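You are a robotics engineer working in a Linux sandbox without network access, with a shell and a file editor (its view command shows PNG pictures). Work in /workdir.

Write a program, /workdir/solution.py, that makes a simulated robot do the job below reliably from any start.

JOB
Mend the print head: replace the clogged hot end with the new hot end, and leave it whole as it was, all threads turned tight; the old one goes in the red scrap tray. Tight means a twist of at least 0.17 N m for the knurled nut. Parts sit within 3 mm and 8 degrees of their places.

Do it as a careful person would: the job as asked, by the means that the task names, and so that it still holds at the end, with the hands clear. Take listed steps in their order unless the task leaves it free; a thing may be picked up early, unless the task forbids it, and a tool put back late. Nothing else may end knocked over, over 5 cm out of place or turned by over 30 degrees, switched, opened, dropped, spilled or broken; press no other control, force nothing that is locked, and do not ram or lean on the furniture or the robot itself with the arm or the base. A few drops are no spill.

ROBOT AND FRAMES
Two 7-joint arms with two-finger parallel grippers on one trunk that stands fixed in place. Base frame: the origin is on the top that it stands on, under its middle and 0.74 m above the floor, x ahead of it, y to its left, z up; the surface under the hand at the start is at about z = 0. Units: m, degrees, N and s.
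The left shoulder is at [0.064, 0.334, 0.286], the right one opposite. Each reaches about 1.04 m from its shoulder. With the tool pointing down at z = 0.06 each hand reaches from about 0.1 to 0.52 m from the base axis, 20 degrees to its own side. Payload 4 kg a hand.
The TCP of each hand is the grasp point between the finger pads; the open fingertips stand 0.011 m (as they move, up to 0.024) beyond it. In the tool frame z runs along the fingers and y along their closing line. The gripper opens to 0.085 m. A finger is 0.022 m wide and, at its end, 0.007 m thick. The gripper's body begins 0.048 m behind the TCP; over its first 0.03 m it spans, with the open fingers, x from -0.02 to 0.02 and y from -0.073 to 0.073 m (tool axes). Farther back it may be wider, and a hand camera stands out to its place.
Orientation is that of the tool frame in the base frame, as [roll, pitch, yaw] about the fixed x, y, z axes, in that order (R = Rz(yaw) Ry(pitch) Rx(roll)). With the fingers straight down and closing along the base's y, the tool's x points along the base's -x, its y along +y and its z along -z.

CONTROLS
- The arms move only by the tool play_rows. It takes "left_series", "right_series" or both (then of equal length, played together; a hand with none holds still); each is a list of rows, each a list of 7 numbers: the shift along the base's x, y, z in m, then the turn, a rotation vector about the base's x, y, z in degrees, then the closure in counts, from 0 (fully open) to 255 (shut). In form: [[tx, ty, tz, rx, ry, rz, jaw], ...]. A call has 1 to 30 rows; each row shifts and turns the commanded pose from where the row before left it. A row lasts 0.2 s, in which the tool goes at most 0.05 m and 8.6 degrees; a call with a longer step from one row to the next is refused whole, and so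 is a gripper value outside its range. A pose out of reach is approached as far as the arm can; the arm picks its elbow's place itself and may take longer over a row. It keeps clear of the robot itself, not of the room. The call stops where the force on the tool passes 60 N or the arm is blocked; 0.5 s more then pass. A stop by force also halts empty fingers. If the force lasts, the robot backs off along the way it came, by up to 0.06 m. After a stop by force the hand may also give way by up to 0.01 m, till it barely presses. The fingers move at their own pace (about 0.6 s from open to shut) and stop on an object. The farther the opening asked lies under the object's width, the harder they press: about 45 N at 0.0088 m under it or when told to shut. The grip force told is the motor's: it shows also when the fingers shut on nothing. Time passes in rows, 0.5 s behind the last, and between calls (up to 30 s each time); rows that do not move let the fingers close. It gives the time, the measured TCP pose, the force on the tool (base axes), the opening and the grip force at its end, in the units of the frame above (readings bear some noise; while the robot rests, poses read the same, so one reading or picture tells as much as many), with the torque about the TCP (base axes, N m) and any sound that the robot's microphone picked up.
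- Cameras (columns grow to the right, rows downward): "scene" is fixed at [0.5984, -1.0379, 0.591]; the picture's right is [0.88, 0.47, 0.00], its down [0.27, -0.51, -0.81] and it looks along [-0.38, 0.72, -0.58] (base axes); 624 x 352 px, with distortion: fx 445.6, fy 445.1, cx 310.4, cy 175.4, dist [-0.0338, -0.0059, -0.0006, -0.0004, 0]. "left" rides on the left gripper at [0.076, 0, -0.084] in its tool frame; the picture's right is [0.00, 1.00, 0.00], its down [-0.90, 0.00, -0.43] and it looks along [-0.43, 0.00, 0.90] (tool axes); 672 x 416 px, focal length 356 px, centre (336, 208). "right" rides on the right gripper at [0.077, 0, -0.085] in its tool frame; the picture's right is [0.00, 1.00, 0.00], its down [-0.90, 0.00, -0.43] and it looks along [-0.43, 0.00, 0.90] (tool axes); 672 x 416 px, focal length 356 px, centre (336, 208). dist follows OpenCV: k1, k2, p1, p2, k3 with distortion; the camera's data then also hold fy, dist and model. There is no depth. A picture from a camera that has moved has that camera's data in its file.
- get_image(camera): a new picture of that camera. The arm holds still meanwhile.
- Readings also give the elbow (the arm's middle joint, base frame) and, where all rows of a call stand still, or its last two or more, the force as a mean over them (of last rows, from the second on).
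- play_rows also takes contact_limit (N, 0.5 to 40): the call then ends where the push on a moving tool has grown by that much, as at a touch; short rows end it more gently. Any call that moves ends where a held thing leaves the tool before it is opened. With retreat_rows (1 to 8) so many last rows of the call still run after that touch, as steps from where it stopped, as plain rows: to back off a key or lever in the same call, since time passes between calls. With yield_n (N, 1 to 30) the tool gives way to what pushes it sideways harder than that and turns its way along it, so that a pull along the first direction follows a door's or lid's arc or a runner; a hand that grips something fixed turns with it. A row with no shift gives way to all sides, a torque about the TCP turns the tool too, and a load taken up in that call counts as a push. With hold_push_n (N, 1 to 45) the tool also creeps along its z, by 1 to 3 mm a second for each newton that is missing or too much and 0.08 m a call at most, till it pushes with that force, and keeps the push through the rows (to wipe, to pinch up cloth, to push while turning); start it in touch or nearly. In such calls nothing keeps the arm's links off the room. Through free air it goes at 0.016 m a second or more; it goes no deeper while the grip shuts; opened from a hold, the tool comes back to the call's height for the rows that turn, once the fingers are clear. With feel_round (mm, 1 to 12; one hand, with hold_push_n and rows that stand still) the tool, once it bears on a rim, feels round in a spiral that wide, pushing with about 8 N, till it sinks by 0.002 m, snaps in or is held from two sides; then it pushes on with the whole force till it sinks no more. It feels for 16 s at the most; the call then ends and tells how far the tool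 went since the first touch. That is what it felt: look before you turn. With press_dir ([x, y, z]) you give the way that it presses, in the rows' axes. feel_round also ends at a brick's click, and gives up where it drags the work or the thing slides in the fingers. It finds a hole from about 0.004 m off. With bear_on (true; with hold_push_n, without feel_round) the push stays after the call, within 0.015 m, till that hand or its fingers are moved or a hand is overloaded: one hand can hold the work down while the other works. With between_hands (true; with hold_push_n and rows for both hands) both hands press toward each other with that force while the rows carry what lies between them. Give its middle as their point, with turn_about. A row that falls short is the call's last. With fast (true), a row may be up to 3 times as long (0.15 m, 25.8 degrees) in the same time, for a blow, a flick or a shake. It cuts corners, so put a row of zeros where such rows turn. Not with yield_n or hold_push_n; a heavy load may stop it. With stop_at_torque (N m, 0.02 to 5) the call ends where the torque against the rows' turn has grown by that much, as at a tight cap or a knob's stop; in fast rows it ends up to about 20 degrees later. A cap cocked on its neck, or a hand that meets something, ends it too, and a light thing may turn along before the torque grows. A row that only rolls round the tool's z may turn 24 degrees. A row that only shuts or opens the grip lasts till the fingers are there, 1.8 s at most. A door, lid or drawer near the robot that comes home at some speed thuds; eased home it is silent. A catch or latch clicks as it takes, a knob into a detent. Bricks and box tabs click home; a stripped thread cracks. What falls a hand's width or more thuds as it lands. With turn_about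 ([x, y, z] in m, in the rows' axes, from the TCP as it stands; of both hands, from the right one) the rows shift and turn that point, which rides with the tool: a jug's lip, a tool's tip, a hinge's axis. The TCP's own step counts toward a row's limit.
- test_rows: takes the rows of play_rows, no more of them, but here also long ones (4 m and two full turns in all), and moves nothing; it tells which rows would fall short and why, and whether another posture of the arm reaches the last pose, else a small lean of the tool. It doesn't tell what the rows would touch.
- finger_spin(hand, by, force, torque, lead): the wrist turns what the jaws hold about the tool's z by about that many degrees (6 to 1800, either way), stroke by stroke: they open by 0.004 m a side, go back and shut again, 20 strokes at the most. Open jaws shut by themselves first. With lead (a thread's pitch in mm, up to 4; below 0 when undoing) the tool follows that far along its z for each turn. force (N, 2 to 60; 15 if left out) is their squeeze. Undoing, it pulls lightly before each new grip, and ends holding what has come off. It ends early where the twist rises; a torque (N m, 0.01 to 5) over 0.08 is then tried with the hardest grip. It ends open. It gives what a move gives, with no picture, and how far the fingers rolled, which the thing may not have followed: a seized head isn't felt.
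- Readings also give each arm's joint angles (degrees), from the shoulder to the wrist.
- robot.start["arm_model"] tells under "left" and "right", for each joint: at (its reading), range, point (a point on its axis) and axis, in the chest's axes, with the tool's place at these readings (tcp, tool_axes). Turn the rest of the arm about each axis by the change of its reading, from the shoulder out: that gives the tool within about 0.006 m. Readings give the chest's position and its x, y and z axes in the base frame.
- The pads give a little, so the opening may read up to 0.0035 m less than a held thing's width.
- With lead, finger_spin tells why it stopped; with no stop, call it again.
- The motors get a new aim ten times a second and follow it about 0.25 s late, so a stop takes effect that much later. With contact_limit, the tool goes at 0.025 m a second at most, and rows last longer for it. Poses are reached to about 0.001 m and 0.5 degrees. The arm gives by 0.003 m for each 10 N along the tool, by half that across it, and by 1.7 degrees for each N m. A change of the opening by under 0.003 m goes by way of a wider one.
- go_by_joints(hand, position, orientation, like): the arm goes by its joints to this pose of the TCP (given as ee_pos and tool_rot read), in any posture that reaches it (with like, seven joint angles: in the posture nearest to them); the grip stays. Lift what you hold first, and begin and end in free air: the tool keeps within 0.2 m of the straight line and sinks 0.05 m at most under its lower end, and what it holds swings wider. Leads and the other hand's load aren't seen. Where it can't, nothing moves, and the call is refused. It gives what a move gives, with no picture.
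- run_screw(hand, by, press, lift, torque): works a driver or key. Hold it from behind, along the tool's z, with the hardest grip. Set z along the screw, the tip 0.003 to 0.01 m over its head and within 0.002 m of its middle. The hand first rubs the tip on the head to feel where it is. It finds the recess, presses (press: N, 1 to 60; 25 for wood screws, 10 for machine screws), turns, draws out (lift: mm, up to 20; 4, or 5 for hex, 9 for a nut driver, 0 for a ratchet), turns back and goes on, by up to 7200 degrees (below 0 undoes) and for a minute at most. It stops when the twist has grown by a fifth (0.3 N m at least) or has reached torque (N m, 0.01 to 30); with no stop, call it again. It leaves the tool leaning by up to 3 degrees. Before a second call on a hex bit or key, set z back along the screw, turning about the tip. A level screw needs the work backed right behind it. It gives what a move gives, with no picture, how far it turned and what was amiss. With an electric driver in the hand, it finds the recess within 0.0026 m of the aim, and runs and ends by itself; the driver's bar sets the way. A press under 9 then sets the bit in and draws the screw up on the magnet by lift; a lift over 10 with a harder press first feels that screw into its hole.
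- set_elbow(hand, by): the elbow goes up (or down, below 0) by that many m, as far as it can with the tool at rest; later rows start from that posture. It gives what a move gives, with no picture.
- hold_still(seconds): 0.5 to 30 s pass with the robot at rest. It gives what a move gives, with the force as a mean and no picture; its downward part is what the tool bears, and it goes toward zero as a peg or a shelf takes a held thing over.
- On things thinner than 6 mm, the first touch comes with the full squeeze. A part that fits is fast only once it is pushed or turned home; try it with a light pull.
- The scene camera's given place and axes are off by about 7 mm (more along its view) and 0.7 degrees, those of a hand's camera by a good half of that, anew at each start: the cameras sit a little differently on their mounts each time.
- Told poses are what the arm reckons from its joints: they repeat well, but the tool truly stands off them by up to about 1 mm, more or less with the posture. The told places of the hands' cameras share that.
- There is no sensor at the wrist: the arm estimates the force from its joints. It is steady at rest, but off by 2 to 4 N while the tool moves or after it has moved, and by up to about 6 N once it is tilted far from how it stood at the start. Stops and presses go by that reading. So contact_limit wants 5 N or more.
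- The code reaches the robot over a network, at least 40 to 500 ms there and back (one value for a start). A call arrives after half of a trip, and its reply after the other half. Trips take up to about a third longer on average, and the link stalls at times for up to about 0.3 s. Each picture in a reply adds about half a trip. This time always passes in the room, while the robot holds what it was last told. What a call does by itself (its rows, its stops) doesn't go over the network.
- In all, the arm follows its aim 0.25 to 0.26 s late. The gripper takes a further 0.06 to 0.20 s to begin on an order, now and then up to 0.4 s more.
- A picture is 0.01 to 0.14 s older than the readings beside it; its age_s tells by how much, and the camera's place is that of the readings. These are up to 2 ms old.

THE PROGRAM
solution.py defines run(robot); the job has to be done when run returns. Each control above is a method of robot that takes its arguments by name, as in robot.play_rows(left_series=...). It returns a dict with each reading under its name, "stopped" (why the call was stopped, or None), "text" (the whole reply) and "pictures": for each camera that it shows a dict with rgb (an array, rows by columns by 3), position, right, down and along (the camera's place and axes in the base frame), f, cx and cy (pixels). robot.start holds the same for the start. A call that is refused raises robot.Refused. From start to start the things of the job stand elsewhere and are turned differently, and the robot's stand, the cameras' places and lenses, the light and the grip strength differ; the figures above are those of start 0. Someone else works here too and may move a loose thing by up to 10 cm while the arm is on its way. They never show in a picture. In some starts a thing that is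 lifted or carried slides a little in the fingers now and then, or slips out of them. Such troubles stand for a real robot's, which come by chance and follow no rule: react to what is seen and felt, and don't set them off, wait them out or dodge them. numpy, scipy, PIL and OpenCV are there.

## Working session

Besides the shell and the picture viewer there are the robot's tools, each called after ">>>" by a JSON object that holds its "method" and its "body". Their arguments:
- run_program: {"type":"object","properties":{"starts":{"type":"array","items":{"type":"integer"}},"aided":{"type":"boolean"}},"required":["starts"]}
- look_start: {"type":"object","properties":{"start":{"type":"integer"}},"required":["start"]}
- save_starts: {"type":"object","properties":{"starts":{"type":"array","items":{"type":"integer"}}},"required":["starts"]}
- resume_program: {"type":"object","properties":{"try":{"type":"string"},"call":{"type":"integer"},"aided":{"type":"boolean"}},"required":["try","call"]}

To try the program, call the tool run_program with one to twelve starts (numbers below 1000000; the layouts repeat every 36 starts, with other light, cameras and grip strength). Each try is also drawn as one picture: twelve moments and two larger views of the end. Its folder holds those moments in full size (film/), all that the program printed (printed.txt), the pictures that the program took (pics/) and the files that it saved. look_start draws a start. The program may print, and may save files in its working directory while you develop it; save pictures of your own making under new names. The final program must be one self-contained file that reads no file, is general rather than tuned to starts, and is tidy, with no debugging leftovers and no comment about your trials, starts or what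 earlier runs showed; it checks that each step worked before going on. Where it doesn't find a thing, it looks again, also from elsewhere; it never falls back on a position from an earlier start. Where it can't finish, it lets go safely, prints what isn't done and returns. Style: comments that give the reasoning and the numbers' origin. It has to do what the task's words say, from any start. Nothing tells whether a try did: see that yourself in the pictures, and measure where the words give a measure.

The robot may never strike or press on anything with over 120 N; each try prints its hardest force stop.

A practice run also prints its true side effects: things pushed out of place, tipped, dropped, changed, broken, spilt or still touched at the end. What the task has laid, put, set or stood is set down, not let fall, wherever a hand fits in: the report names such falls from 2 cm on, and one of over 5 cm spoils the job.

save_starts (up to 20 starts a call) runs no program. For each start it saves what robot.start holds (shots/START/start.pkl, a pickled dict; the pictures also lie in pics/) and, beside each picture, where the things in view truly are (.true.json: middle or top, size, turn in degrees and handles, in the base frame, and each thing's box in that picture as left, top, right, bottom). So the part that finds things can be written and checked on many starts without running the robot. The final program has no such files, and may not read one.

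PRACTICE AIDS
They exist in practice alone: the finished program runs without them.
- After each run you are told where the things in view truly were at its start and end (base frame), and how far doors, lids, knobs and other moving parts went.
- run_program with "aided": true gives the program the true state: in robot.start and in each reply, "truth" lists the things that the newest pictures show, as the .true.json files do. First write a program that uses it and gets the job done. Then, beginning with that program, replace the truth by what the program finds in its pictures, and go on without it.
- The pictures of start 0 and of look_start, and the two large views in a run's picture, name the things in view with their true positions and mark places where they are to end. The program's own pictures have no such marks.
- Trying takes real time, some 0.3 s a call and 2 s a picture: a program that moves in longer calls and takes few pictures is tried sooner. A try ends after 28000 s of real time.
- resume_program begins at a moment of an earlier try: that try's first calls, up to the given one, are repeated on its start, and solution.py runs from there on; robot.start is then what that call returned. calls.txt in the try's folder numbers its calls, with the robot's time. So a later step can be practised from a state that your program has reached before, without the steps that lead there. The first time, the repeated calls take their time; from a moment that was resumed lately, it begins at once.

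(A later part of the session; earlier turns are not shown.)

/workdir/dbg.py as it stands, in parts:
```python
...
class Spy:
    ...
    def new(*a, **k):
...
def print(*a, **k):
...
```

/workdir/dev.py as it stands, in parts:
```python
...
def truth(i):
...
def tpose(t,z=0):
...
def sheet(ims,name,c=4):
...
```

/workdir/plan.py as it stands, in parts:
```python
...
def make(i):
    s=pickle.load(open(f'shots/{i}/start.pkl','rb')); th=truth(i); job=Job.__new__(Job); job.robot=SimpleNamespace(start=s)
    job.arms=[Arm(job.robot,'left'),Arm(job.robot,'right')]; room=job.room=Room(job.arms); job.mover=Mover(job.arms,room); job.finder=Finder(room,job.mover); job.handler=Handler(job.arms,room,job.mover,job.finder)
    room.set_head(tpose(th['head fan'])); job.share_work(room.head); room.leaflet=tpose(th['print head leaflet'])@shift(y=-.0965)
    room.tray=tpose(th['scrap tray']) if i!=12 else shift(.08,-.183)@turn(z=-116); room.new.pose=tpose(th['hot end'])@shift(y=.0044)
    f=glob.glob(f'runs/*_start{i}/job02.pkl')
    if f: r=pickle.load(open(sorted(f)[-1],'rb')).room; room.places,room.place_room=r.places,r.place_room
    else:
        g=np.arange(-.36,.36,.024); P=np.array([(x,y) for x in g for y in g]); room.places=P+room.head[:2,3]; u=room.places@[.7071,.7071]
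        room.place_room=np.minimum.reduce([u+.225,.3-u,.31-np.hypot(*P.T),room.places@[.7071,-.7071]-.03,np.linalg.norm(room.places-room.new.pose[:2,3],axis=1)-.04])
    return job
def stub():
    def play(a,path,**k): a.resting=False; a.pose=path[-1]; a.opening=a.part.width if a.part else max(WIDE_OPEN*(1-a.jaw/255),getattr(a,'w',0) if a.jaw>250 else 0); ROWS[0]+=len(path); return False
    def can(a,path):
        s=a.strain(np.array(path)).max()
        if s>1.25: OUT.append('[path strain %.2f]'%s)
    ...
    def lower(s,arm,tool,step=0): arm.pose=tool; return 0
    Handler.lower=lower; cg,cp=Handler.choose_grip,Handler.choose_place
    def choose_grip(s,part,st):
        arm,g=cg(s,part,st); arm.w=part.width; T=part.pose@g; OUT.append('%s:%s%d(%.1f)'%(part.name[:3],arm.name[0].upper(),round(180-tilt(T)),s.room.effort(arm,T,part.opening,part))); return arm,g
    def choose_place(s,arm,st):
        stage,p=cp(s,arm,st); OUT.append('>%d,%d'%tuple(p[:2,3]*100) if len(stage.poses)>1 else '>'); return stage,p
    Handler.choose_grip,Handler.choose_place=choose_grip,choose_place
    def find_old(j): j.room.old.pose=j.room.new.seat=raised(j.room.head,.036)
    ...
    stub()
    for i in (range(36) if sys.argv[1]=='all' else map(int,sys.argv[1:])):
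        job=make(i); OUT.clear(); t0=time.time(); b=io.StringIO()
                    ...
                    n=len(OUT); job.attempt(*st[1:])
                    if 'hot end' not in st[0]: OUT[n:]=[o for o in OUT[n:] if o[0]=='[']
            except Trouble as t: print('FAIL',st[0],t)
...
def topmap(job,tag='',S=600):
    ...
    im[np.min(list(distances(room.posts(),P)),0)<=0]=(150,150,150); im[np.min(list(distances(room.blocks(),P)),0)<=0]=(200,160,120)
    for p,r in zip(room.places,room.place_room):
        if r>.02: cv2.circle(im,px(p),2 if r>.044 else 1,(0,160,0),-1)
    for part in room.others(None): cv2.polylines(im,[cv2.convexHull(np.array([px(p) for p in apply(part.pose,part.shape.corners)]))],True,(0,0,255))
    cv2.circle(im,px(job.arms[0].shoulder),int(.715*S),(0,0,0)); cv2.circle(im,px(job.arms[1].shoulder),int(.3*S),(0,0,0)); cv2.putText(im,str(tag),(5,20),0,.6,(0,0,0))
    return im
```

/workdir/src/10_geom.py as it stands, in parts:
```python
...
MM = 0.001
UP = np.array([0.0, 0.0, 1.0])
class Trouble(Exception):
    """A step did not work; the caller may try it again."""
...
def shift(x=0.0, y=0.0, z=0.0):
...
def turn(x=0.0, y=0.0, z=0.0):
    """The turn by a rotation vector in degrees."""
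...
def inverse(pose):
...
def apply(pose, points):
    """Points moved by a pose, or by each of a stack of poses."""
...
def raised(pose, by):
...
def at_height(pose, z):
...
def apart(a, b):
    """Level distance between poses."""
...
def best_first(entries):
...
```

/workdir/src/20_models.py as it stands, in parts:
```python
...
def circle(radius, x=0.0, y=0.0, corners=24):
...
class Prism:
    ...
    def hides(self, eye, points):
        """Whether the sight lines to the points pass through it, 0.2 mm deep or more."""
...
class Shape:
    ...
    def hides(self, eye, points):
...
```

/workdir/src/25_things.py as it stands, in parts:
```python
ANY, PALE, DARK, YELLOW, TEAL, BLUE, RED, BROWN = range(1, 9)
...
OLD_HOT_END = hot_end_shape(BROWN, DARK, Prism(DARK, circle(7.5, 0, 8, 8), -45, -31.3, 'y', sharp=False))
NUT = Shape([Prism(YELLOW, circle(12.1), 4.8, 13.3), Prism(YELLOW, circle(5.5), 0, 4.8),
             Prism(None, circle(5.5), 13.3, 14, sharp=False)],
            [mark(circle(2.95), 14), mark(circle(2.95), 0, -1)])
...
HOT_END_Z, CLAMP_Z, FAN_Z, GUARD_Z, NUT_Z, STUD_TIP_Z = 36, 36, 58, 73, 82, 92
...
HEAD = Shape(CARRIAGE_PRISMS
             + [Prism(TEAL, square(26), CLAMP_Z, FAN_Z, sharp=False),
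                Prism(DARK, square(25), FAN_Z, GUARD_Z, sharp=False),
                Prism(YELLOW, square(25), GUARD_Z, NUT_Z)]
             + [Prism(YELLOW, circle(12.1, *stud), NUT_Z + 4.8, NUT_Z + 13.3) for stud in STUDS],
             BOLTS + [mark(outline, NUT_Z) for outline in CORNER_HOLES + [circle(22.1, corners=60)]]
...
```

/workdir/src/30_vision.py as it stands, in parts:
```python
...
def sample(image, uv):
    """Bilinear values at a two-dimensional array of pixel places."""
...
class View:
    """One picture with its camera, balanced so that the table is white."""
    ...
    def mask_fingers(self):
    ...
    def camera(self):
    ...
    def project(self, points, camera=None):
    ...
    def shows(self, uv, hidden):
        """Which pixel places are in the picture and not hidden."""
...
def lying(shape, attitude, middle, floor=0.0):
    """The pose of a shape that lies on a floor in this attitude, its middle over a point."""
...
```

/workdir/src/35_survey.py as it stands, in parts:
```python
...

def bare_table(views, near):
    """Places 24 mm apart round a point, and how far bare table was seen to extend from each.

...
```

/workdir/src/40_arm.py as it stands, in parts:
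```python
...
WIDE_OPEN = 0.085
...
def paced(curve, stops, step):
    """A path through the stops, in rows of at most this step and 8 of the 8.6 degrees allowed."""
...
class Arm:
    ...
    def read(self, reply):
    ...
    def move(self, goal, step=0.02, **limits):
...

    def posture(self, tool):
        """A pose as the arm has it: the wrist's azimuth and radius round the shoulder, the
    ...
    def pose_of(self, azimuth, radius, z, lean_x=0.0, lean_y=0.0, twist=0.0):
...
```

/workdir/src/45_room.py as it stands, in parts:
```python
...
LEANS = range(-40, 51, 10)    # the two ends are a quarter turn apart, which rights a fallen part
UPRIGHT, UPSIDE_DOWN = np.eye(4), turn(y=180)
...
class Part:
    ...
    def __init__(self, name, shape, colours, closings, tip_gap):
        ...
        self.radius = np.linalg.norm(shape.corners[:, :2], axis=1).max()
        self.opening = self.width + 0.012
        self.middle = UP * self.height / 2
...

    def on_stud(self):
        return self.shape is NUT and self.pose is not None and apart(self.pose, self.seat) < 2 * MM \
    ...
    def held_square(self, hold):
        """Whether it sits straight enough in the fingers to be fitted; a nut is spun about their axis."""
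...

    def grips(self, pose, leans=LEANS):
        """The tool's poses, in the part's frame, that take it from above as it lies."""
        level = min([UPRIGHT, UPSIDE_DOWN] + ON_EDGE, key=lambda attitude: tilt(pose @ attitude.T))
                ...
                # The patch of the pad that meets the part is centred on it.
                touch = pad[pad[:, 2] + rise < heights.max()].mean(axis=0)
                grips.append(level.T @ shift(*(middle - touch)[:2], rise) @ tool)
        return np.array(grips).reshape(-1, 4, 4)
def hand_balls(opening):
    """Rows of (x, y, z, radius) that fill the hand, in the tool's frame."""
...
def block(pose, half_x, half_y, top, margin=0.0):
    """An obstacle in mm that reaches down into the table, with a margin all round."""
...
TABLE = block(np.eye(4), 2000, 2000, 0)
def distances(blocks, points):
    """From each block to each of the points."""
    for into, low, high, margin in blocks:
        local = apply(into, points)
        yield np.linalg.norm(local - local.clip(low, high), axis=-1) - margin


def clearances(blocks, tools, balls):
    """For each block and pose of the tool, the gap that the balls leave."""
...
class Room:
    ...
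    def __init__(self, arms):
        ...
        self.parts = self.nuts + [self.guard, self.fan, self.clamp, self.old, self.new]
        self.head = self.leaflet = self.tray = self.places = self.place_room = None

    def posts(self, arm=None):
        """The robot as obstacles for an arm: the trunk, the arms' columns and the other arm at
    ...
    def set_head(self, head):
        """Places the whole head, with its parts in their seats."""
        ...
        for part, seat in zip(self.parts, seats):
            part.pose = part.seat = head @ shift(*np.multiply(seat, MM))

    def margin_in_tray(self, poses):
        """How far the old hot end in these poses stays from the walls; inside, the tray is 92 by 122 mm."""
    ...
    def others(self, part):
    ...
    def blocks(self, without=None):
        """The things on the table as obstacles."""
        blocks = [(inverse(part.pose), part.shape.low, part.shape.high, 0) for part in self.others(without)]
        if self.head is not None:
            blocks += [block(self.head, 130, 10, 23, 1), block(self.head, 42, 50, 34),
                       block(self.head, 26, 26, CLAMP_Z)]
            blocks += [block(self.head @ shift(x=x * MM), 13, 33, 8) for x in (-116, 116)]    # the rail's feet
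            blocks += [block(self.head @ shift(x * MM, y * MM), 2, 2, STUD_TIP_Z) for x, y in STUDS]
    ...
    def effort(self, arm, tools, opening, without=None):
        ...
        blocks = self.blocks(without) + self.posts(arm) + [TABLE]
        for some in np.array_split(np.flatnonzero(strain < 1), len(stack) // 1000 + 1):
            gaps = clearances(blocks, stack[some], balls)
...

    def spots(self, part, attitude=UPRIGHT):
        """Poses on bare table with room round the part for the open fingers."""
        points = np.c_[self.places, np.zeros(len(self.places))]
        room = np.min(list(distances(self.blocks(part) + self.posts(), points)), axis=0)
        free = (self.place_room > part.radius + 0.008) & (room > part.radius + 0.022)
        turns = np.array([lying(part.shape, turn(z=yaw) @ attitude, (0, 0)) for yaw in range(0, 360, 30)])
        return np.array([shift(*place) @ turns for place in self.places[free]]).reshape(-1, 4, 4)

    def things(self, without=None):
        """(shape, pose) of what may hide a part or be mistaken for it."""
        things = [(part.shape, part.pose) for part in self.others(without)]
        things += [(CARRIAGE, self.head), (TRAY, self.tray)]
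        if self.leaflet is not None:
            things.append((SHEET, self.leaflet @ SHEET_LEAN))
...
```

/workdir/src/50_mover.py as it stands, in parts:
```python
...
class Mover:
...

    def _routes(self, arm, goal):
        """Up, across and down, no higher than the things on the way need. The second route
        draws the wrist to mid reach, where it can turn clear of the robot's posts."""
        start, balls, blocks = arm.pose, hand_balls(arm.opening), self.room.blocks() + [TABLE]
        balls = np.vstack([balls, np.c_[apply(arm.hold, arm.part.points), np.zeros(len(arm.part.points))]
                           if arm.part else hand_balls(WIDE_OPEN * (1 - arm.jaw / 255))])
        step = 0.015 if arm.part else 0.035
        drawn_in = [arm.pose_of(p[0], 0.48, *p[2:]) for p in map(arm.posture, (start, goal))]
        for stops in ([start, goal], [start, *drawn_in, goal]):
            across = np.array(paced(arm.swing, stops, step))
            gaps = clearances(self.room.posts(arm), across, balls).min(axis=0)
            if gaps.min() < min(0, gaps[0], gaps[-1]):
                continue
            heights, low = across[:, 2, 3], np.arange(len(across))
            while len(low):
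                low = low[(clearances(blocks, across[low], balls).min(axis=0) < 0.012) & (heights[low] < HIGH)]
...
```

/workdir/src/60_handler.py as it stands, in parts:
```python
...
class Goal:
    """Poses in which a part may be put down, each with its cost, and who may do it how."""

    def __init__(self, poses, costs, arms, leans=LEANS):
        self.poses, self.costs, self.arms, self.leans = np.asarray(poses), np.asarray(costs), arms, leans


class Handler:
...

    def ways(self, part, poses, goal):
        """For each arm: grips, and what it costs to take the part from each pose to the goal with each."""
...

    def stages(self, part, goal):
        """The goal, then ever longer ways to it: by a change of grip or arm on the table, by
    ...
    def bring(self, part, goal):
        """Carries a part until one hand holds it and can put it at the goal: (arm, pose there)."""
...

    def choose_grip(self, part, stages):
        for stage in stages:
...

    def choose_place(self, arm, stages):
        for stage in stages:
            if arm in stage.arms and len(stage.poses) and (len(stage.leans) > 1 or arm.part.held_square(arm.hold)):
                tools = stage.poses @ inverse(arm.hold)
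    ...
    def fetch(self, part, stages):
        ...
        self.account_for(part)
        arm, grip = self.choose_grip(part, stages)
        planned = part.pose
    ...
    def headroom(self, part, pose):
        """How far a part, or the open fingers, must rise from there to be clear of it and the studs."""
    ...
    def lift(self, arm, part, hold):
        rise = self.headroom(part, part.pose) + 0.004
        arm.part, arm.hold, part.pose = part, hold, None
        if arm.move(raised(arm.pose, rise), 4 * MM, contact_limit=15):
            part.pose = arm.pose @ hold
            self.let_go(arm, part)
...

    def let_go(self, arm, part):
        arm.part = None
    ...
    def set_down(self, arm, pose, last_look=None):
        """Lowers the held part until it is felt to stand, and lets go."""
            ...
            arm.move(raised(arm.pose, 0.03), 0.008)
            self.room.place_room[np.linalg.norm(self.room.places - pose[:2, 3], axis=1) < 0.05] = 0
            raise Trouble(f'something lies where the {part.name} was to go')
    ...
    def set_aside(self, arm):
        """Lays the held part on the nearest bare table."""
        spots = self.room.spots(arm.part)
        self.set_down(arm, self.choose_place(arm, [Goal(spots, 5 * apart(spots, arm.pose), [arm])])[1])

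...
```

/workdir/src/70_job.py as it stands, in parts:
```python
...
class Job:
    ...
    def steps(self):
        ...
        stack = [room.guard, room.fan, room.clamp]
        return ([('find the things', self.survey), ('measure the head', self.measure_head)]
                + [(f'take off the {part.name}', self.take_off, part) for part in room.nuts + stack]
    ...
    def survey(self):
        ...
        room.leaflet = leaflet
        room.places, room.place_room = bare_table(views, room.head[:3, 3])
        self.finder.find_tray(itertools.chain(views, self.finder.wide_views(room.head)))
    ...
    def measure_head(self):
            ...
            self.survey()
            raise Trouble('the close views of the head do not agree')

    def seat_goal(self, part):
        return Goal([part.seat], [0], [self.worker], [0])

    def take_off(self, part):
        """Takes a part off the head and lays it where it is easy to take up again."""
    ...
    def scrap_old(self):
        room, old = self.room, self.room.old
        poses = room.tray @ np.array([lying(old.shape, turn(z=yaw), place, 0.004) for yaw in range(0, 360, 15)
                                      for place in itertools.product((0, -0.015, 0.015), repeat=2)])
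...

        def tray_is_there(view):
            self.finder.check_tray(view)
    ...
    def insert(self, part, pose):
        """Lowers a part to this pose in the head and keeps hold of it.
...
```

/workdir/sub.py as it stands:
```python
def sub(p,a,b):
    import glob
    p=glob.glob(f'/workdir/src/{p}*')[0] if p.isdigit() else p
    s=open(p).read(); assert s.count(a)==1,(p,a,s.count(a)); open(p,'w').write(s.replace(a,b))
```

View /workdir/v/m1.png

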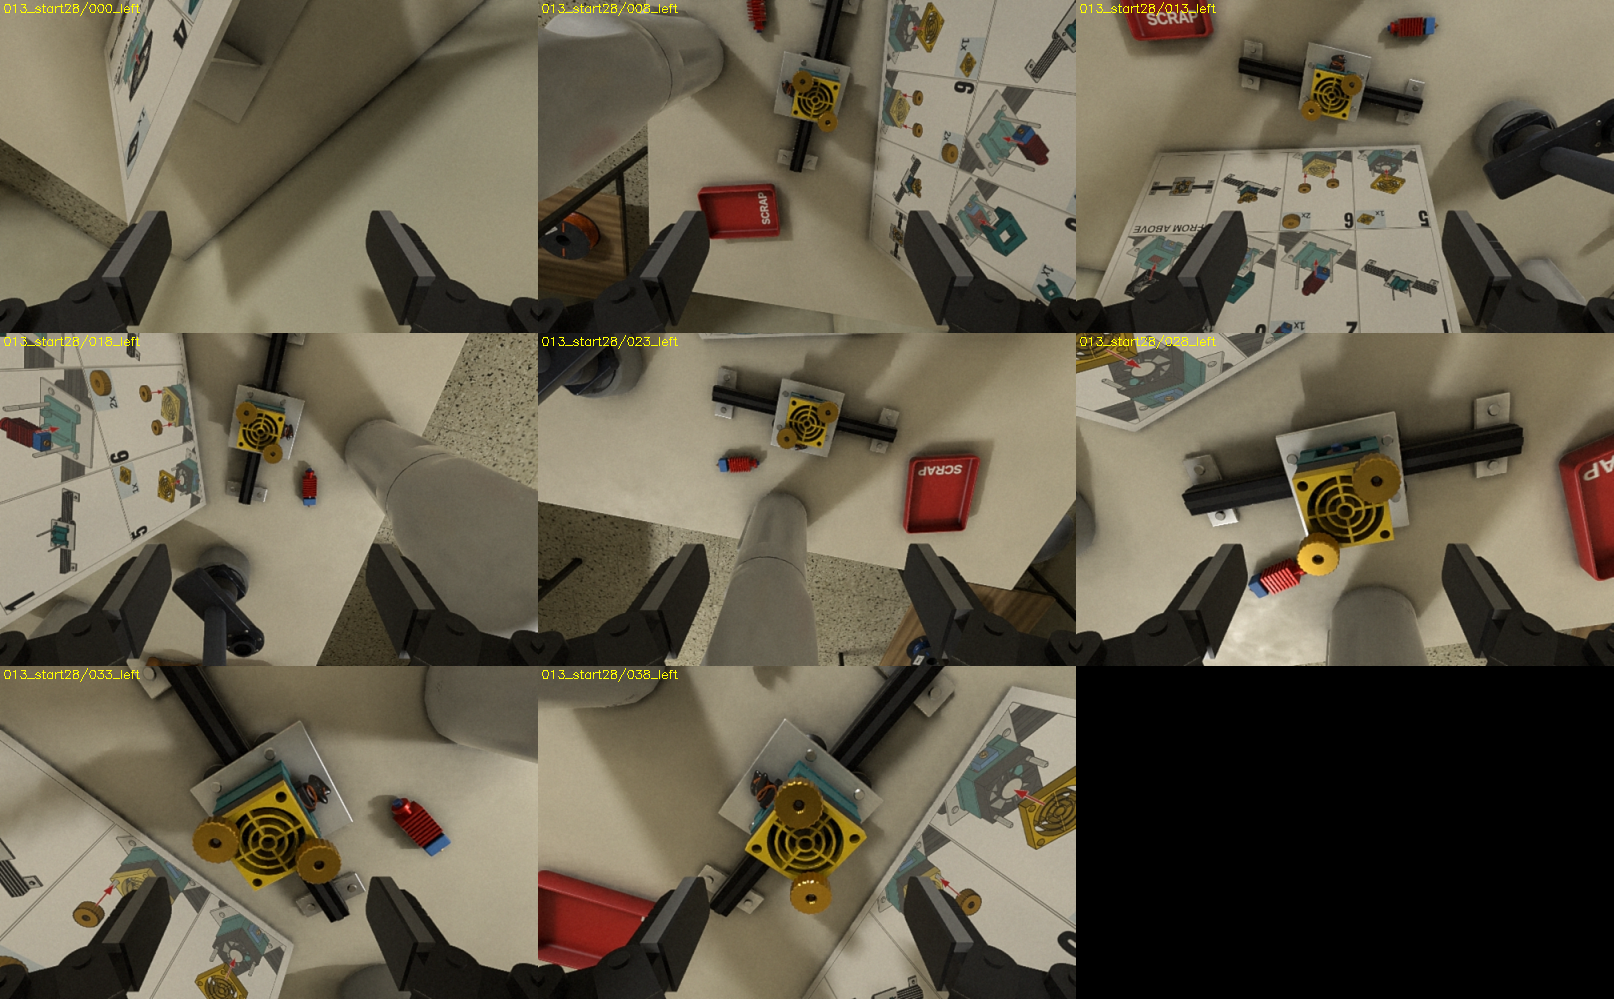

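View /workdir/v/m2.png

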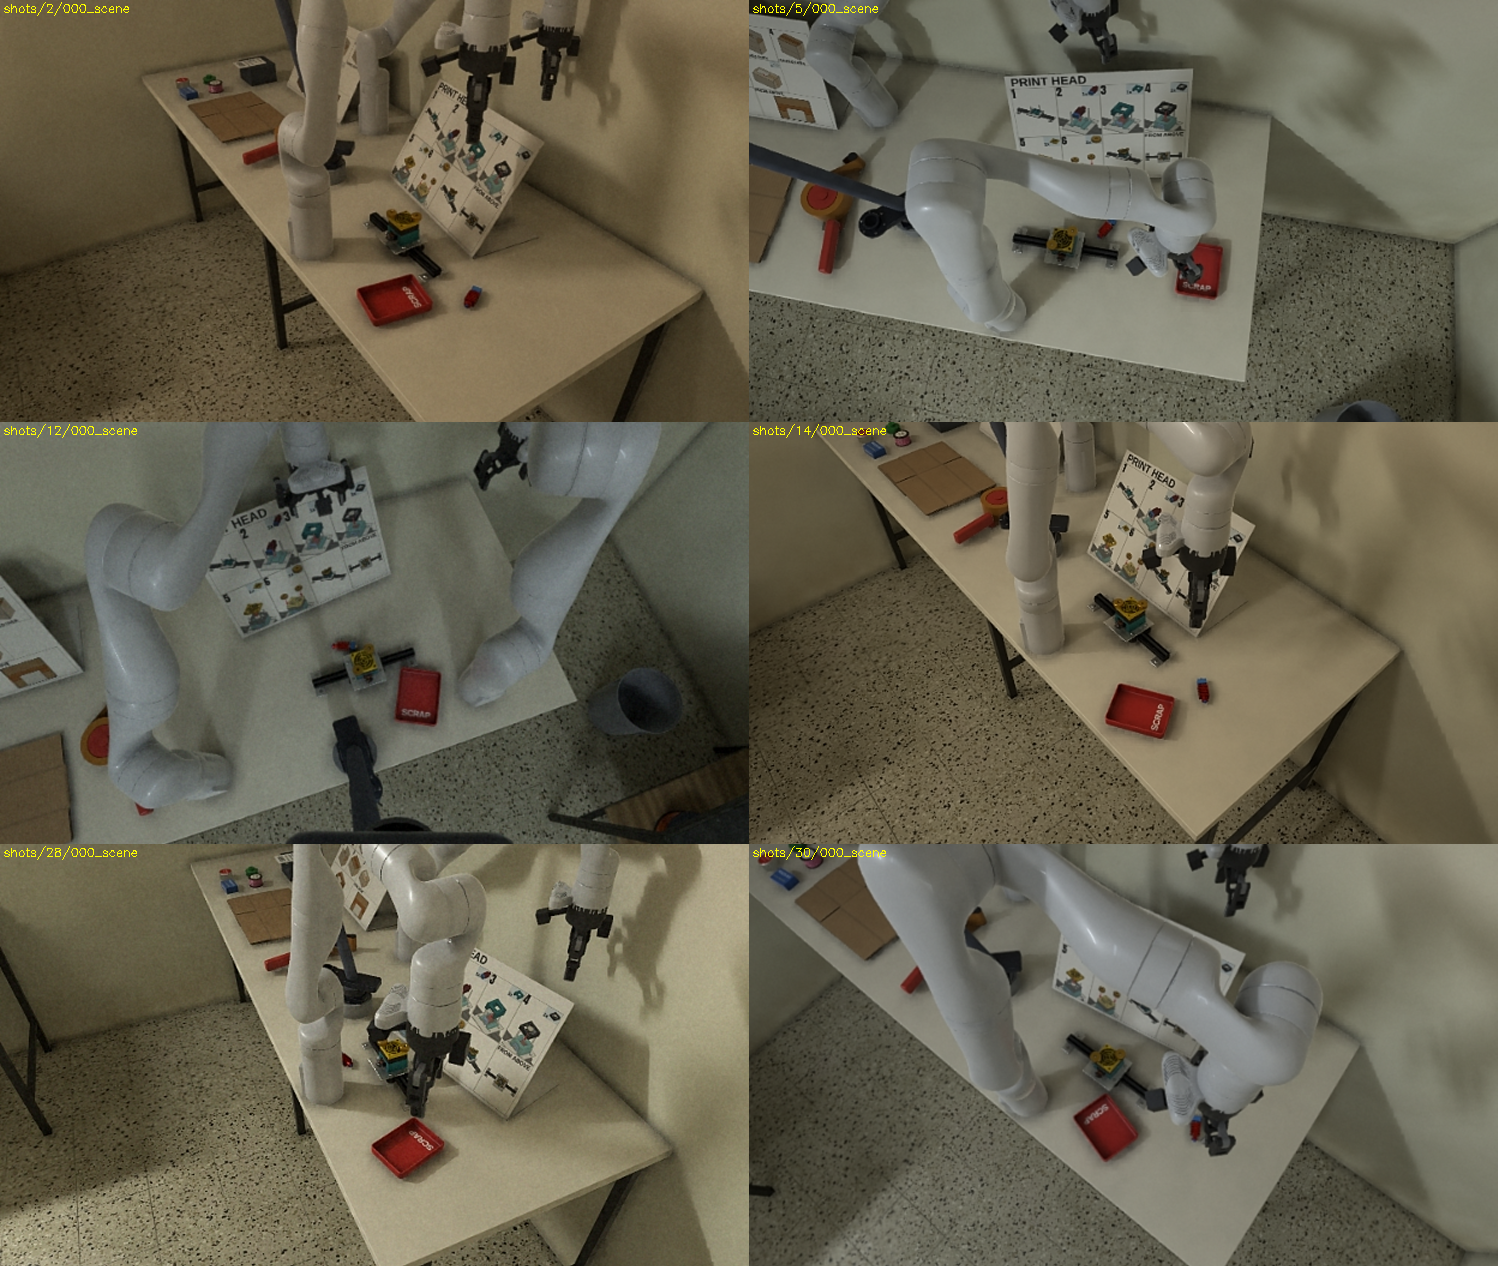

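```bash
cd /workdir && cp -r src src_bak1 && cat > /tmp/ed.py <<'EOF'
import sys; sys.path.insert(0,'/workdir')
from sub import sub
s=open('/workdir/src/35_survey.py').read()
s=s[:s.index('def bare_table')]+'''class BareTable:
    """Where the views show bare table round the head.

    The table is pale and smooth. The floor beyond its edge is pale too, but speckled.
    The robot is as white as the table, so sight lines through its posts do not count.
    """
    CELL, RADIUS = 0.003, 0.36

    def __init__(self, views, head, posts):
        steps = np.arange(-self.RADIUS, self.RADIUS + self.CELL, self.CELL)
        x, y = np.meshgrid(steps, steps)
        self.grid = np.dstack([x, y, 0 * x]) + head[:3, 3] * [1, 1, 0]
        bare, seen = np.zeros((2, *x.shape))
        for view in views:
            fine, coarse = (cv2.GaussianBlur(view.image.mean(axis=2), (0, 0), sigma) for sigma in (0.8, 2.5))
            rough = cv2.blur(np.abs(fine - coarse), (9, 9))
            plain = (view.colours == PALE) & (rough < max(0.012, 3 * np.percentile(rough, 25)))
            uv = view.project(self.grid)
            shown = view.shows(uv, view.fingers)
            for on_the_way in np.linspace(self.grid, view.camera[:3, 3], 20, endpoint=False):
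                shown &= np.min(list(distances(posts, on_the_way)), axis=0) > 0
            bare += shown * sample(plain.astype(np.float32), uv)
            seen += shown
        self.margins = ndimage.distance_transform_edt((bare > 0.3 * seen) & (np.hypot(x, y) < self.RADIUS)) * self.CELL

    def margin(self, points):
        """How far bare table extends round each point."""
        cells = ((points - self.grid[0, 0]) / self.CELL).round().astype(int).clip(0, len(self.grid) - 1)
        return self.margins[cells[..., 1], cells[..., 0]]

    def places(self):
        return self.grid[::6, ::6][self.margins[::6, ::6] > 0.012]


'''
open('/workdir/src/35_survey.py','w').write(s)
sub('70',"room.places, room.place_room = bare_table(views, room.head[:3, 3])","room.bare = BareTable(views, room.head, room.posts(self.worker))")
sub('45',"self.head = self.leaflet = self.tray = self.places = self.place_room = None",
"""self.head = self.leaflet = self.tray = self.bare = None
        self.felt = []                      # blocks for things that were felt but not seen
        self.kept_free = np.zeros((0, 4))   # balls where the hands will be with the hot ends""")
sub('45',"self.opening = self.width + 0.012","self.opening = self.width + 0.010")
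sub('45',"""            blocks += [block(self.head, 130, 10, 23, 1), block(self.head, 42, 50, 34),
                       block(self.head, 26, 26, CLAMP_Z)]
""","""            # The carriage plate reaches out 50 mm under the nozzle and 40 mm the other way.
            plate = (self.head, 42, 50) if self.new.seat is None else \\
                (at_height(self.new.seat, 0) @ shift(y=-5 * MM), 42, 45)
            blocks += [block(self.head, 130, 10, 23, 1), block(*plate, 30), block(self.head, 38, 26, CLAMP_Z)]
""")
sub('45',"for part in self.others(without)]\n        if self.head","for part in self.others(without)] + self.felt\n        if self.head")
s=open('/workdir/src/45_room.py').read()
a=s.index('    def spots('); b=s.index('    def things(')
s=s[:a]+'''    def spots(self, part, attitude=UPRIGHT):
        """Poses for a part on bare table, and what it costs that other things are near."""
        turns = np.array([lying(part.shape, turn(z=yaw) @ attitude, (0, 0)) for yaw in range(0, 360, 30)])
        poses = np.array([shift(*place) @ turns for place in self.bare.places()]).reshape(-1, 4, 4)
        margins = self.bare.margin(apply(poses, part.points)).min(axis=1)
        poses, margins = poses[margins > 0.004], margins[margins > 0.004]
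        gaps = clearances(self.blocks(part) + self.posts(), poses, part.balls(UPRIGHT)).min(axis=0)
        costs = np.where(gaps > 0.008, (1 - np.minimum(gaps, margins + 0.008) / 0.03).clip(0), np.inf)
        if part not in (self.old, self.new) and len(self.kept_free):
            costs += 20 * (clearances([part.block(UPRIGHT)], inverse(poses), self.kept_free)[0] < 0.01)
        return poses[np.isfinite(costs)], costs[np.isfinite(costs)]

'''+s[b:]
open('/workdir/src/45_room.py','w').write(s)
sub('45',"blocks = [(inverse(part.pose), part.shape.low, part.shape.high, 0) for part","blocks = [part.block(part.pose) for part")
sub('45','''    def on_stud(self):''','''    def block(self, pose):
        return inverse(pose), self.shape.low, self.shape.high, 0

    def balls(self, pose):
        return np.c_[apply(pose, self.points), np.zeros(len(self.points))]

    def on_stud(self):''')
sub('45','''    def grips(self, pose, leans=LEANS):
        """The tool's poses, in the part's frame, that take it from above as it lies."""''','''    def grips(self, pose, leans=LEANS, slide=0.0):
        """The tool's poses, in the part's frame, that take it from above as it lies, slide off its middle."""''')
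sub('45',"""                touch = pad[pad[:, 2] + rise < heights.max()].mean(axis=0)
""","""                touch = pad[pad[:, 2] + rise < heights.max()].mean(axis=0) + slide * np.cross(UP, across)
""")
sub('45','''    for into, low, high, margin in blocks:
        local = apply(into, points)
        yield np.linalg.norm(local - local.clip(low, high), axis=-1) - margin
''','''    columns = np.ascontiguousarray(points.reshape(-1, 3).T)
    for into, low, high, margin in blocks:
        local = into[:3, :3] @ columns + (into[:3, 3] - (low + high) / 2)[:, None]
        beyond = np.maximum(np.abs(local) - (high - low)[:, None] / 2, 0)
        yield np.sqrt(np.einsum('in,in->n', beyond, beyond)).reshape(points.shape[:-1]) - margin
''')
sub('45',"len(stack) // 1000 + 1","len(stack) // 500 + 1")

s=open('/workdir/src/60_handler.py').read()
a=s.index('    def ways('); b=s.index('    def stages(')
s=s[:a]+'''    def efforts(self, arm, part, poses, grips):
        return self.room.effort(arm, poses[:, None] @ grips, part.opening, part)

    def stopover(self, part, goal, attitudes=(UPRIGHT,)):
        """The places on the table from which a part can be taken on to a goal."""
        poses, costs = [], []
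        for attitude in attitudes:
            spots, crowding = self.room.spots(part, attitude)
            onward = np.full(len(spots), np.inf)
            for arm in goal.arms:
                grips = part.grips(attitude, goal.leans)
                give = (self.efforts(arm, part, goal.poses, grips) + goal.costs[:, None]).min(axis=0, initial=np.inf)
                take = self.efforts(arm, part, spots, grips[np.isfinite(give)])
                onward = np.c_[onward, take + give[np.isfinite(give)]].min(axis=1)
            poses.append(spots)
            costs.append(onward + crowding + 4 * apart(spots, self.room.head))
        return Goal(np.vstack(poses), np.concatenate(costs), self.arms)

'''+s[b:]
a=s.index('    def choose_grip('); b=s.index('    def choose_place(')
s=s[:a]+'''    def first_leg(self, part, pose, stages):
        """(arm, grip, stage, pose there) for the first carry of a part that lies in this pose."""
        takes = []
        for arm, slide in itertools.product(self.arms, (0, 0.01, -0.01) if part.shape is not NUT else [0]):
            for lean in LEANS:
                grips = part.grips(pose, [lean], slide)
                efforts = self.room.effort(arm, pose @ grips, part.opening, part) + 150 * abs(slide)
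                takes += [(effort, arm, grip, lean, slide) for effort, grip in zip(efforts, grips) if effort < np.inf]
        for stage in stages if takes else ():
            legs = []
            for effort, arm, grip, lean, slide in takes:
                if arm in stage.arms and len(stage.poses) and not (stage.square and (lean or slide)):
                    costs = effort + stage.costs + self.room.effort(arm, stage.poses @ grip, part.opening, part)
                    legs.append((-costs.min(), arm, grip, stage, stage.poses[costs.argmin()]))
            if any(np.isfinite(leg[0]) for leg in legs):
                return best_first(legs)[0][1:]
        raise Trouble(f'no hand can take the {part.name} where it lies')

    def keep_free(self, part, pose, goal):
        """Thinks a part's way to its goal through, so that nothing is laid where it needs room."""
        stage, stages = None, self.stages(part, goal)
        while stage is not goal:
            stages, these = itertools.tee(stages)
            _, grip, stage, there = self.first_leg(part, pose, these)
            balls = np.vstack([hand_balls(part.opening), part.balls(inverse(grip))])
            for tool in (pose @ grip, there @ grip):
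                self.room.kept_free = np.vstack([self.room.kept_free, np.c_[apply(tool, balls[:, :3]), balls[:, 3]]])
            pose = there

'''+s[b:]
open('/workdir/src/60_handler.py','w').write(s)
sub('60','''    """Poses in which a part may be put down, each with its cost, and who may do it how."""

    def __init__(self, poses, costs, arms, leans=LEANS):
        self.poses, self.costs, self.arms, self.leans = np.asarray(poses), np.asarray(costs), arms, leans
''','''    """Poses in which a part may be put down, their costs, the arms that may do it, and
    whether the grip has to be square: upright and in the part's middle."""

    def __init__(self, poses, costs, arms, square=False):
        self.poses, self.costs = poses[np.isfinite(costs)], costs[np.isfinite(costs)]
        self.arms, self.square = arms, square
''')
sub('60',"part.grips(attitude, goal.leans)","part.grips(attitude, [0] if goal.square else LEANS)")
sub('60',"(len(stage.leans) > 1 or arm.part.held_square(arm.hold))","(not stage.square or arm.part.held_square(arm.hold))")
sub('60',"arm, grip = self.choose_grip(part, stages)","arm, grip, _, _ = self.first_leg(part, part.pose, stages)")
sub('60',"self.room.place_room[np.linalg.norm(self.room.places - pose[:2, 3], axis=1) < 0.05] = 0","self.room.felt.append(block(shift(*pose[:2, 3]), 15, 15, 5))")
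sub('60','''        spots = self.room.spots(arm.part)
        self.set_down(arm, self.choose_place(arm, [Goal(spots, 5 * apart(spots, arm.pose), [arm])])[1])''','''        spots, crowding = self.room.spots(arm.part)
        self.set_down(arm, self.choose_place(arm, [Goal(spots, crowding + 5 * apart(spots, arm.pose), [arm])])[1])''')
sub('60','''        if arm.move(raised(arm.pose, rise), 4 * MM, contact_limit=15):
''','''        free = self.way_out(arm)
        if arm.play(paced(line, [arm.pose, free, raised(free, rise)], 4 * MM), contact_limit=15):
''')
sub('60',"rise = self.headroom(part, part.pose) + 0.004","rise = self.headroom(part, part.pose) + 0.002")
sub('60','''    def let_go(self''','''    def way_out(self, arm):
        """Where the hand goes first with a part: a little aside, if it lies under the carriage plate's edge."""
        if (arm.pose @ arm.hold)[2, 3] > 0.026:
            return raised(arm.pose, 2 * MM)
        steps = np.vstack([(0, 0)] + [circle(radius * MM, corners=12) for radius in (5, 10, 20)])
        tools = np.array([shift(*step, 2 * MM) for step in steps]) @ arm.pose
        return tools[clearances(self.room.blocks(), tools, arm.balls()).min(axis=0).clip(max=4 * MM).argmax()]

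    def let_go(self''')
sub('40','''    def posture(self''','''    def balls(self):
        """The hand with what it holds, or with the fingers both as they are and as they will be."""
        other = self.part.balls(self.hold) if self.part else hand_balls(WIDE_OPEN * (1 - self.jaw / 255))
        return np.vstack([hand_balls(self.opening), other])

    def posture(self''')
s=open('/workdir/src/50_mover.py').read()
a=s.index('    def _routes('); b=s.index("            heights, low =")
s=s[:a]+'''    def _routes(self, arm, goal):
        """Up, across and down, no higher than the things on the way need. After the direct route
        come ever longer ones, on which the hand turns where it is clear of the robot's posts."""
        start, balls, blocks = arm.pose, arm.balls(), self.room.blocks() + [TABLE]
        step = 0.015 if arm.part else 0.035
        ends = arm.posture(start), arm.posture(goal)
        detours = [[arm.pose_of(azimuth, radius, *end[2:]) for end in ends]
                   for azimuth in range(-90, 91, 10) for radius in (0.36, 0.44, 0.52, 0.6)]
        detours.sort(key=lambda stops: apart(start, stops[0]) + apart(stops[1], goal))
        for stops in [[]] + detours[:24]:
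            across = np.array(paced(arm.swing, [start, *stops, goal], step))
            gaps = clearances(self.room.posts(arm), across, balls).min(axis=0)
            if gaps.min() < min(0, gaps[0], gaps[-1]) - 2 * MM:
                continue
'''+s[b:]
open('/workdir/src/50_mover.py','w').write(s)
sub('70',"return Goal([part.seat], [0], [self.worker], [0])","return Goal(part.seat[None], np.zeros(1), [self.worker], square=True)")
s=open('/workdir/src/70_job.py').read()
a=s.index("        poses = room.tray @ np.array"); b=s.index("        def tray_is_there")
s=s[:a]+"        arm, pose = self.handler.bring(old, self.tray_goal())\n\n"+s[b:]
open('/workdir/src/70_job.py','w').write(s)
sub('70','''    def take_off(self''','''    def tray_goal(self):
        """The tray's floor is 4 mm thick."""
        poses = self.room.tray @ np.array([lying(OLD_HOT_END, turn(z=yaw), place, 0.004) for yaw in range(0, 360, 15)
                                           for place in itertools.product((0, -0.015, 0.015), repeat=2)])
        margins = self.room.margin_in_tray(poses)
        return Goal(poses, np.where(margins > 0.006, -50 * margins, np.inf), self.arms)

    def plan_ahead(self):
        """Little of the table is in reach of both arms, and the hot ends change hands there."""
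        room = self.room
        room.new.seat = raised(room.head, HOT_END_Z * MM)
        self.handler.keep_free(room.old, room.new.seat, self.tray_goal())

    def take_off(self''')
EOF
python3 /tmp/ed.py; cat runs/013_start28/log.txt | head -20
```

```text
STEP 0 survey call 0 t 0 cpu 1
    head [191.3, -208.0, -1.4] y135.1 t0.0 mount [ 76.5  -0.2 -88.4] sup [0.73, 0.76, 0.77, 0.76]
    leaflet 2.03 [302.7, -163.0, 0.0] y-30.0 t0.0 cpu 8.4
    tray [304.8, -428.2, -0.0] y-29.2 t0.0
STEP 1 measure_head call 18 t 28 cpu 12
    head [191.4, -208.0, -0.2] y135.0 t0.0 mount [ 76.4  -0.1 -88.4] sup [0.73, 0.75, 0.76]
    head [191.4, -208.0, -0.1] y135.0 t0.0 mount [ 76.4  -0.1 -88.4] sup [0.72, 0.75, 0.76]
STEP 2 stop first nut call 30 t 56 cpu 12
END call 30 t 56 cpu 12
```

```bash
cd /workdir && cat > /tmp/ed.py <<'EOF'
import sys; sys.path.insert(0,'/workdir')
from sub import sub
sub('45',"""            plate = (self.head, 42, 50) if self.new.seat is None else \\
                (at_height(self.new.seat, 0) @ shift(y=-5 * MM), 42, 45)
            blocks += [block(self.head, 130, 10, 23, 1), block(*plate, 30), block(self.head, 38, 26, CLAMP_Z)]
""","""            blocks += [block(at_height(self.new.seat, 0) @ shift(y=-5 * MM), 42, 45, 30),
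                       block(self.head, 130, 10, 23, 1), block(self.head, 38, 26, CLAMP_Z)]
""")
sub('45',"""            part.pose = part.seat = head @ shift(*np.multiply(seat, MM))
""","""            part.pose = part.seat = head @ shift(*np.multiply(seat, MM))
        self.new.seat = raised(head, HOT_END_Z * MM)
""")
sub('70',"""        room.new.seat = raised(room.head, HOT_END_Z * MM)
        self.handler.keep_free(room.old, room.new.seat, self.tray_goal())
""","""        self.handler.keep_free(room.old, room.new.seat, self.tray_goal())
        self.handler.keep_free(room.new, room.new.pose, self.seat_goal(room.new))
""")
sub('70',"""('measure the head', self.measure_head)]""","""('measure the head', self.measure_head),
                 ('find ways for the hot ends', self.plan_ahead)]""")
sub('70',"""            raise Trouble('the close views of the head do not agree')
""","""            raise Trouble('the close views of the head do not agree')
        self.room.set_head(min((self.room.head @ turn(z=yaw) for yaw in (0, 180)),
                               key=lambda head: nozzle_brightness(views, head)))
""")
s=open('/workdir/src/30_vision.py').read()
s+='''def nozzle_brightness(views, head):
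    """How bright it is where the old hot end's black nozzle would stick out of the head."""
    points = np.array(list(itertools.product((-3, 0, 3), range(-42, -31, 2), [47]))) * MM
    return np.median(np.concatenate([
        sample(view.image.mean(axis=2), view.project(apply(head, points))[None])[0]
        [~HEAD.hides(apply(inverse(head), view.camera[:3, 3]), points)] for view in views]))


'''
open('/workdir/src/30_vision.py','w').write(s)
EOF
python3 /tmp/ed.py
cat > pv.py <<'EOF'
"""helpers to load pictures of runs as Views"""
exec(open('/workdir/plan.py').read().split('def make')[0])
def load(run,n):
    d=pickle.load(open(f'{run}/p{n:03d}.pkl','rb')); p=d['pic']; p['rgb']=cv2.imdecode(p['rgb'],1); v=View(p,d['arm']); v.job=d['job']; v.truth=d['truth']; v.n=n; return v
EOF
cat > t5.py <<'EOF'
exec(open('pv.py').read())
ims=[]
for r in sorted(glob.glob('runs/013_*')):
    i=int(r.split('start')[1]); job=pickle.load(open(r+'/job02.pkl','rb')); n=len(glob.glob(r+'/p0*.pkl')); vs=[load(r,k) for k in range(1,n+1)]
    for v in vs: v.arm=job.worker; v.mask_fingers()
    H=tpose(truth(i)['head fan']); t0=time.time()
    b=BareTable(vs[:4],job.room.head,job.room.posts(job.worker)); pickle.dump(b,open(f'/workdir/v/bare{i}.pkl','wb'))
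    print(i,n,[round(float(nozzle_brightness(vs[-3:],H@turn(z=y))),2) for y in (0,180)],len(b.places()),'%.1f'%(time.time()-t0))
    im=cv2.applyColorMap((b.margins[::-1]/.05*200+55*(b.margins[::-1]>0)).clip(0,255).astype(np.uint8),cv2.COLORMAP_VIRIDIS); im=cv2.resize(im,None,fx=1.3,fy=1.3); cv2.putText(im,str(i),(5,20),0,.6,(255,255,255)); ims.append(im)
sheet(ims,'m1',4)
EOF
python3 t5.py
```

```text
10 7 [0.25, 0.44] 602 0.3
12 7 [0.35, 0.56] 491 0.3
15 7 [0.23, 0.47] 569 0.3
16 7 [0.24, 0.44] 621 0.3
2 7 [0.21, 0.47] 497 0.3
23 7 [0.21, 0.45] 567 0.3
28 7 [0.26, 0.54] 395 0.3
3 7 [0.23, 0.44] 551 0.3
30 7 [0.25, 0.48] 474 0.2
32 8 [0.18, 0.5] 556 0.3
33 7 [0.2, 0.46] 496 0.2
8 7 [0.24, 0.48] 611 0.2
```

View /workdir/v/m1.png

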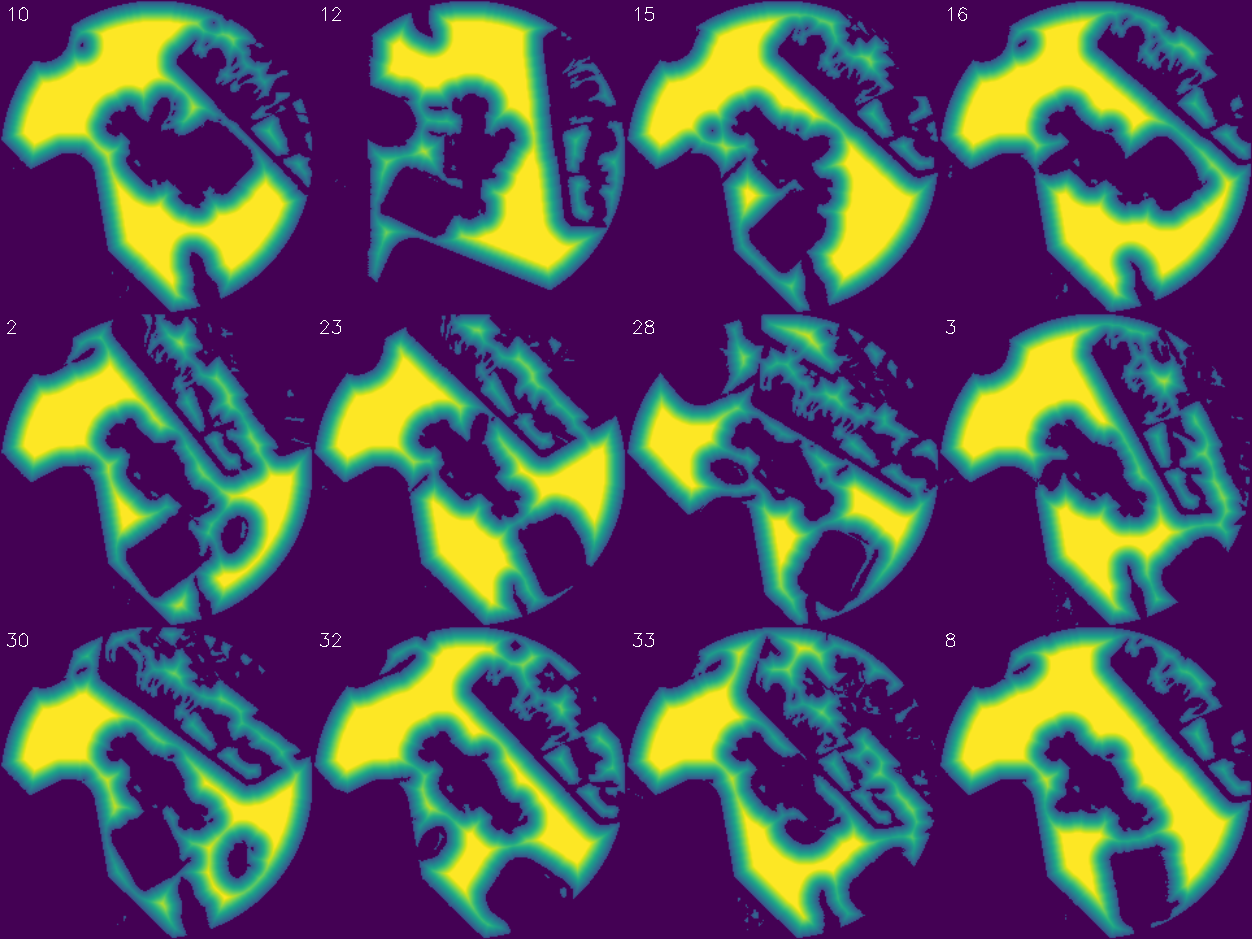

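```bash
cd /workdir && cat > /tmp/ed.py <<'EOF'
import sys; sys.path.insert(0,'/workdir')
from sub import sub
s=open('/workdir/plan.py').read()
a=s.index("    f=glob.glob(f'runs/*_start{i}/job02"); b=s.index("    return job")
s=s[:a]+"    room.bare=pickle.load(open(f'v/bare{i}.pkl','rb'))\n"+s[b:]
s=s.replace("cg,cp=Handler.choose_grip,","cg,cp=Handler.first_leg,").replace("Handler.choose_grip,Handler.choose_place=choose_grip","Handler.first_leg,Handler.choose_place=choose_grip")
s=s.replace("def choose_grip(s,part,st):\n        arm,g=cg(s,part,st); arm.w=part.width; T=part.pose@g;","def choose_grip(s,part,pose,st):\n        r=cg(s,part,pose,st); arm,g=r[:2]; arm.w=part.width; T=pose@g;").replace("part.opening,part))); return arm,g","part.opening,part))); return r")
s=s.replace("""    for p,r in zip(room.places,room.place_room):
        if r>.02: cv2.circle(im,px(p),2 if r>.044 else 1,(0,160,0),-1)
""","""    for p in room.bare.places(): cv2.circle(im,px(p),1,(0,160,0),-1)
    for p in room.kept_free:
        if p[2]-p[3]<.03: cv2.circle(im,px(p),1,(0,120,255),-1)
""")
s=s.replace("if 'hot end' not in st[0]:","if 'hot end' not in st[0] or 'ways' in st[0]:")
s=s.replace("range(36) if sys.argv[1]=='all'","[i for i in range(int(sys.argv[2]),36,2) if os.path.exists(f'v/bare{i}.pkl')] if sys.argv[1]=='all'")
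open('/workdir/plan.py','w').write(s)
EOF
python3 /tmp/ed.py
cat > pa.sh <<'EOF'
export OMP_NUM_THREADS=1 OPENBLAS_NUM_THREADS=1; cd /workdir; python3 plan.py all 0 > /tmp/pa0 2>&1 & python3 plan.py all 1 > /tmp/pa1 2>&1; wait; cat /tmp/pa0 /tmp/pa1 | sort -n -s | cut -c1-420
EOF
time bash pa.sh
```

```text
2  0s ['FAIL find ways for the hot ends no hand can take the clogged hot end where it lies', 'Trying again: no hand can take the clogged hot end where it lies.']
3  0s ['FAIL find ways for the hot ends no hand can take the clogged hot end where it lies', 'Trying again: no hand can take the clogged hot end where it lies.']
8  0s ['FAIL find ways for the hot ends no hand can take the clogged hot end where it lies', 'Trying again: no hand can take the clogged hot end where it lies.']
10  0s ['FAIL find ways for the hot ends no hand can take the clogged hot end where it lies', 'Trying again: no hand can take the clogged hot end where it lies.']
12  0s ['FAIL find ways for the hot ends no hand can take the clogged hot end where it lies', 'Trying again: no hand can take the clogged hot end where it lies.']
15  0s ['FAIL find ways for the hot ends no hand can take the clogged hot end where it lies', 'Trying again: no hand can take the clogged hot end where it lies.']
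16  0s ['FAIL find ways for the hot ends no hand can take the clogged hot end where it lies', 'Trying again: no hand can take the clogged hot end where it lies.']
23  0s ['FAIL find ways for the hot ends no hand can take the clogged hot end where it lies', 'Trying again: no hand can take the clogged hot end where it lies.']
28  0s ['FAIL find ways for the hot ends no hand can take the clogged hot end where it lies', 'Trying again: no hand can take the clogged hot end where it lies.']
30  0s ['FAIL find ways for the hot ends no hand can take the clogged hot end where it lies', 'Trying again: no hand can take the clogged hot end where it lies.']
32  0s ['FAIL find ways for the hot ends no hand can take the clogged hot end where it lies', 'Trying again: no hand can take the clogged hot end where it lies.']
33  0s ['FAIL find ways for the hot ends no hand can take the clogged hot end where it lies', 'Trying again: no hand can take the clogged hot end where it lies.']
real	0m3.787s
user	0m5.639s
sys	0m0.120s
```

```bash
cd /workdir && cat > /tmp/ed.py <<'EOF'
import sys; sys.path.insert(0,'/workdir')
from sub import sub
sub('70',"""        self.handler.keep_free(room.old, room.new.seat, self.tray_goal())
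        self.handler.keep_free(room.new, room.new.pose, self.seat_goal(room.new))
""","""        for part in room.parts[:-2]:    # the head will be open by then
            part.pose = None
        try:
            self.handler.keep_free(room.old, room.new.seat, self.tray_goal())
            self.handler.keep_free(room.new, room.new.pose, self.seat_goal(room.new))
        finally:
            room.set_head(room.head)
""")
EOF
python3 /tmp/ed.py; time bash pa.sh
```

```text
2 clo:L0(2.0) >17,-9 clo:R10(0.7) >28,-46 new:R10(0.6) >17,-9 new:L0(0.5) > [path strain 1.26] 7s 
3 clo:L0(2.0) >26,-14 clo:R10(0.7) >50,-50 new:L20(2.9) >25,-16 new:L0(0.5) > 8s 
8 clo:L0(2.0) >28,-14 clo:R10(0.7) >36,-49 new:L10(2.9) >28,-16 new:L0(0.6) > 11s 
10 clo:L0(2.0) >38,-27 new:L0(0.8) > 6s 
12 clo:L0(2.0) >8,-18 new:L0(1.6) > 5s 
15 clo:L0(2.0) >30,-16 clo:R20(0.9) >26,-44 new:L0(0.5) > 8s 
16 clo:L0(2.0) clo:L0(2.0) clo:L0(2.0) clo:L0(2.0) clo:L0(2.0) clo:L0(2.0) clo:L0(2.0) 1s ['FAIL find ways for the hot ends no hand can take the new hot end where it lies', 'Trying again: no hand can take the new hot end where it lies.']
23 clo:L0(2.0) >36,-27 clo:R10(0.7) >44,-45 new:L0(0.8) > 6s 
28 clo:L0(2.2) >34,-27 clo:R20(0.8) >30,-42 new:L20(2.3) >37,-27 new:L0(0.9) > 5s 
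30 clo:L0(2.0) >36,-27 clo:R20(0.8) >23,-41 new:R10(0.6) >36,-27 new:L0(0.8) > 5s 
32 clo:L0(2.0) >36,-25 clo:R10(0.6) >37,-53 new:R40(3.2) >36,-25 new:L0(0.8) > 7s 
33 clo:L0(2.0) >12,-7 clo:R10(0.8) >50,-50 new:L20(2.0) >13,-11 new:L0(0.5) > [path strain 1.26] 6s 
real	0m48.028s
user	1m9.496s
sys	0m6.083s
```

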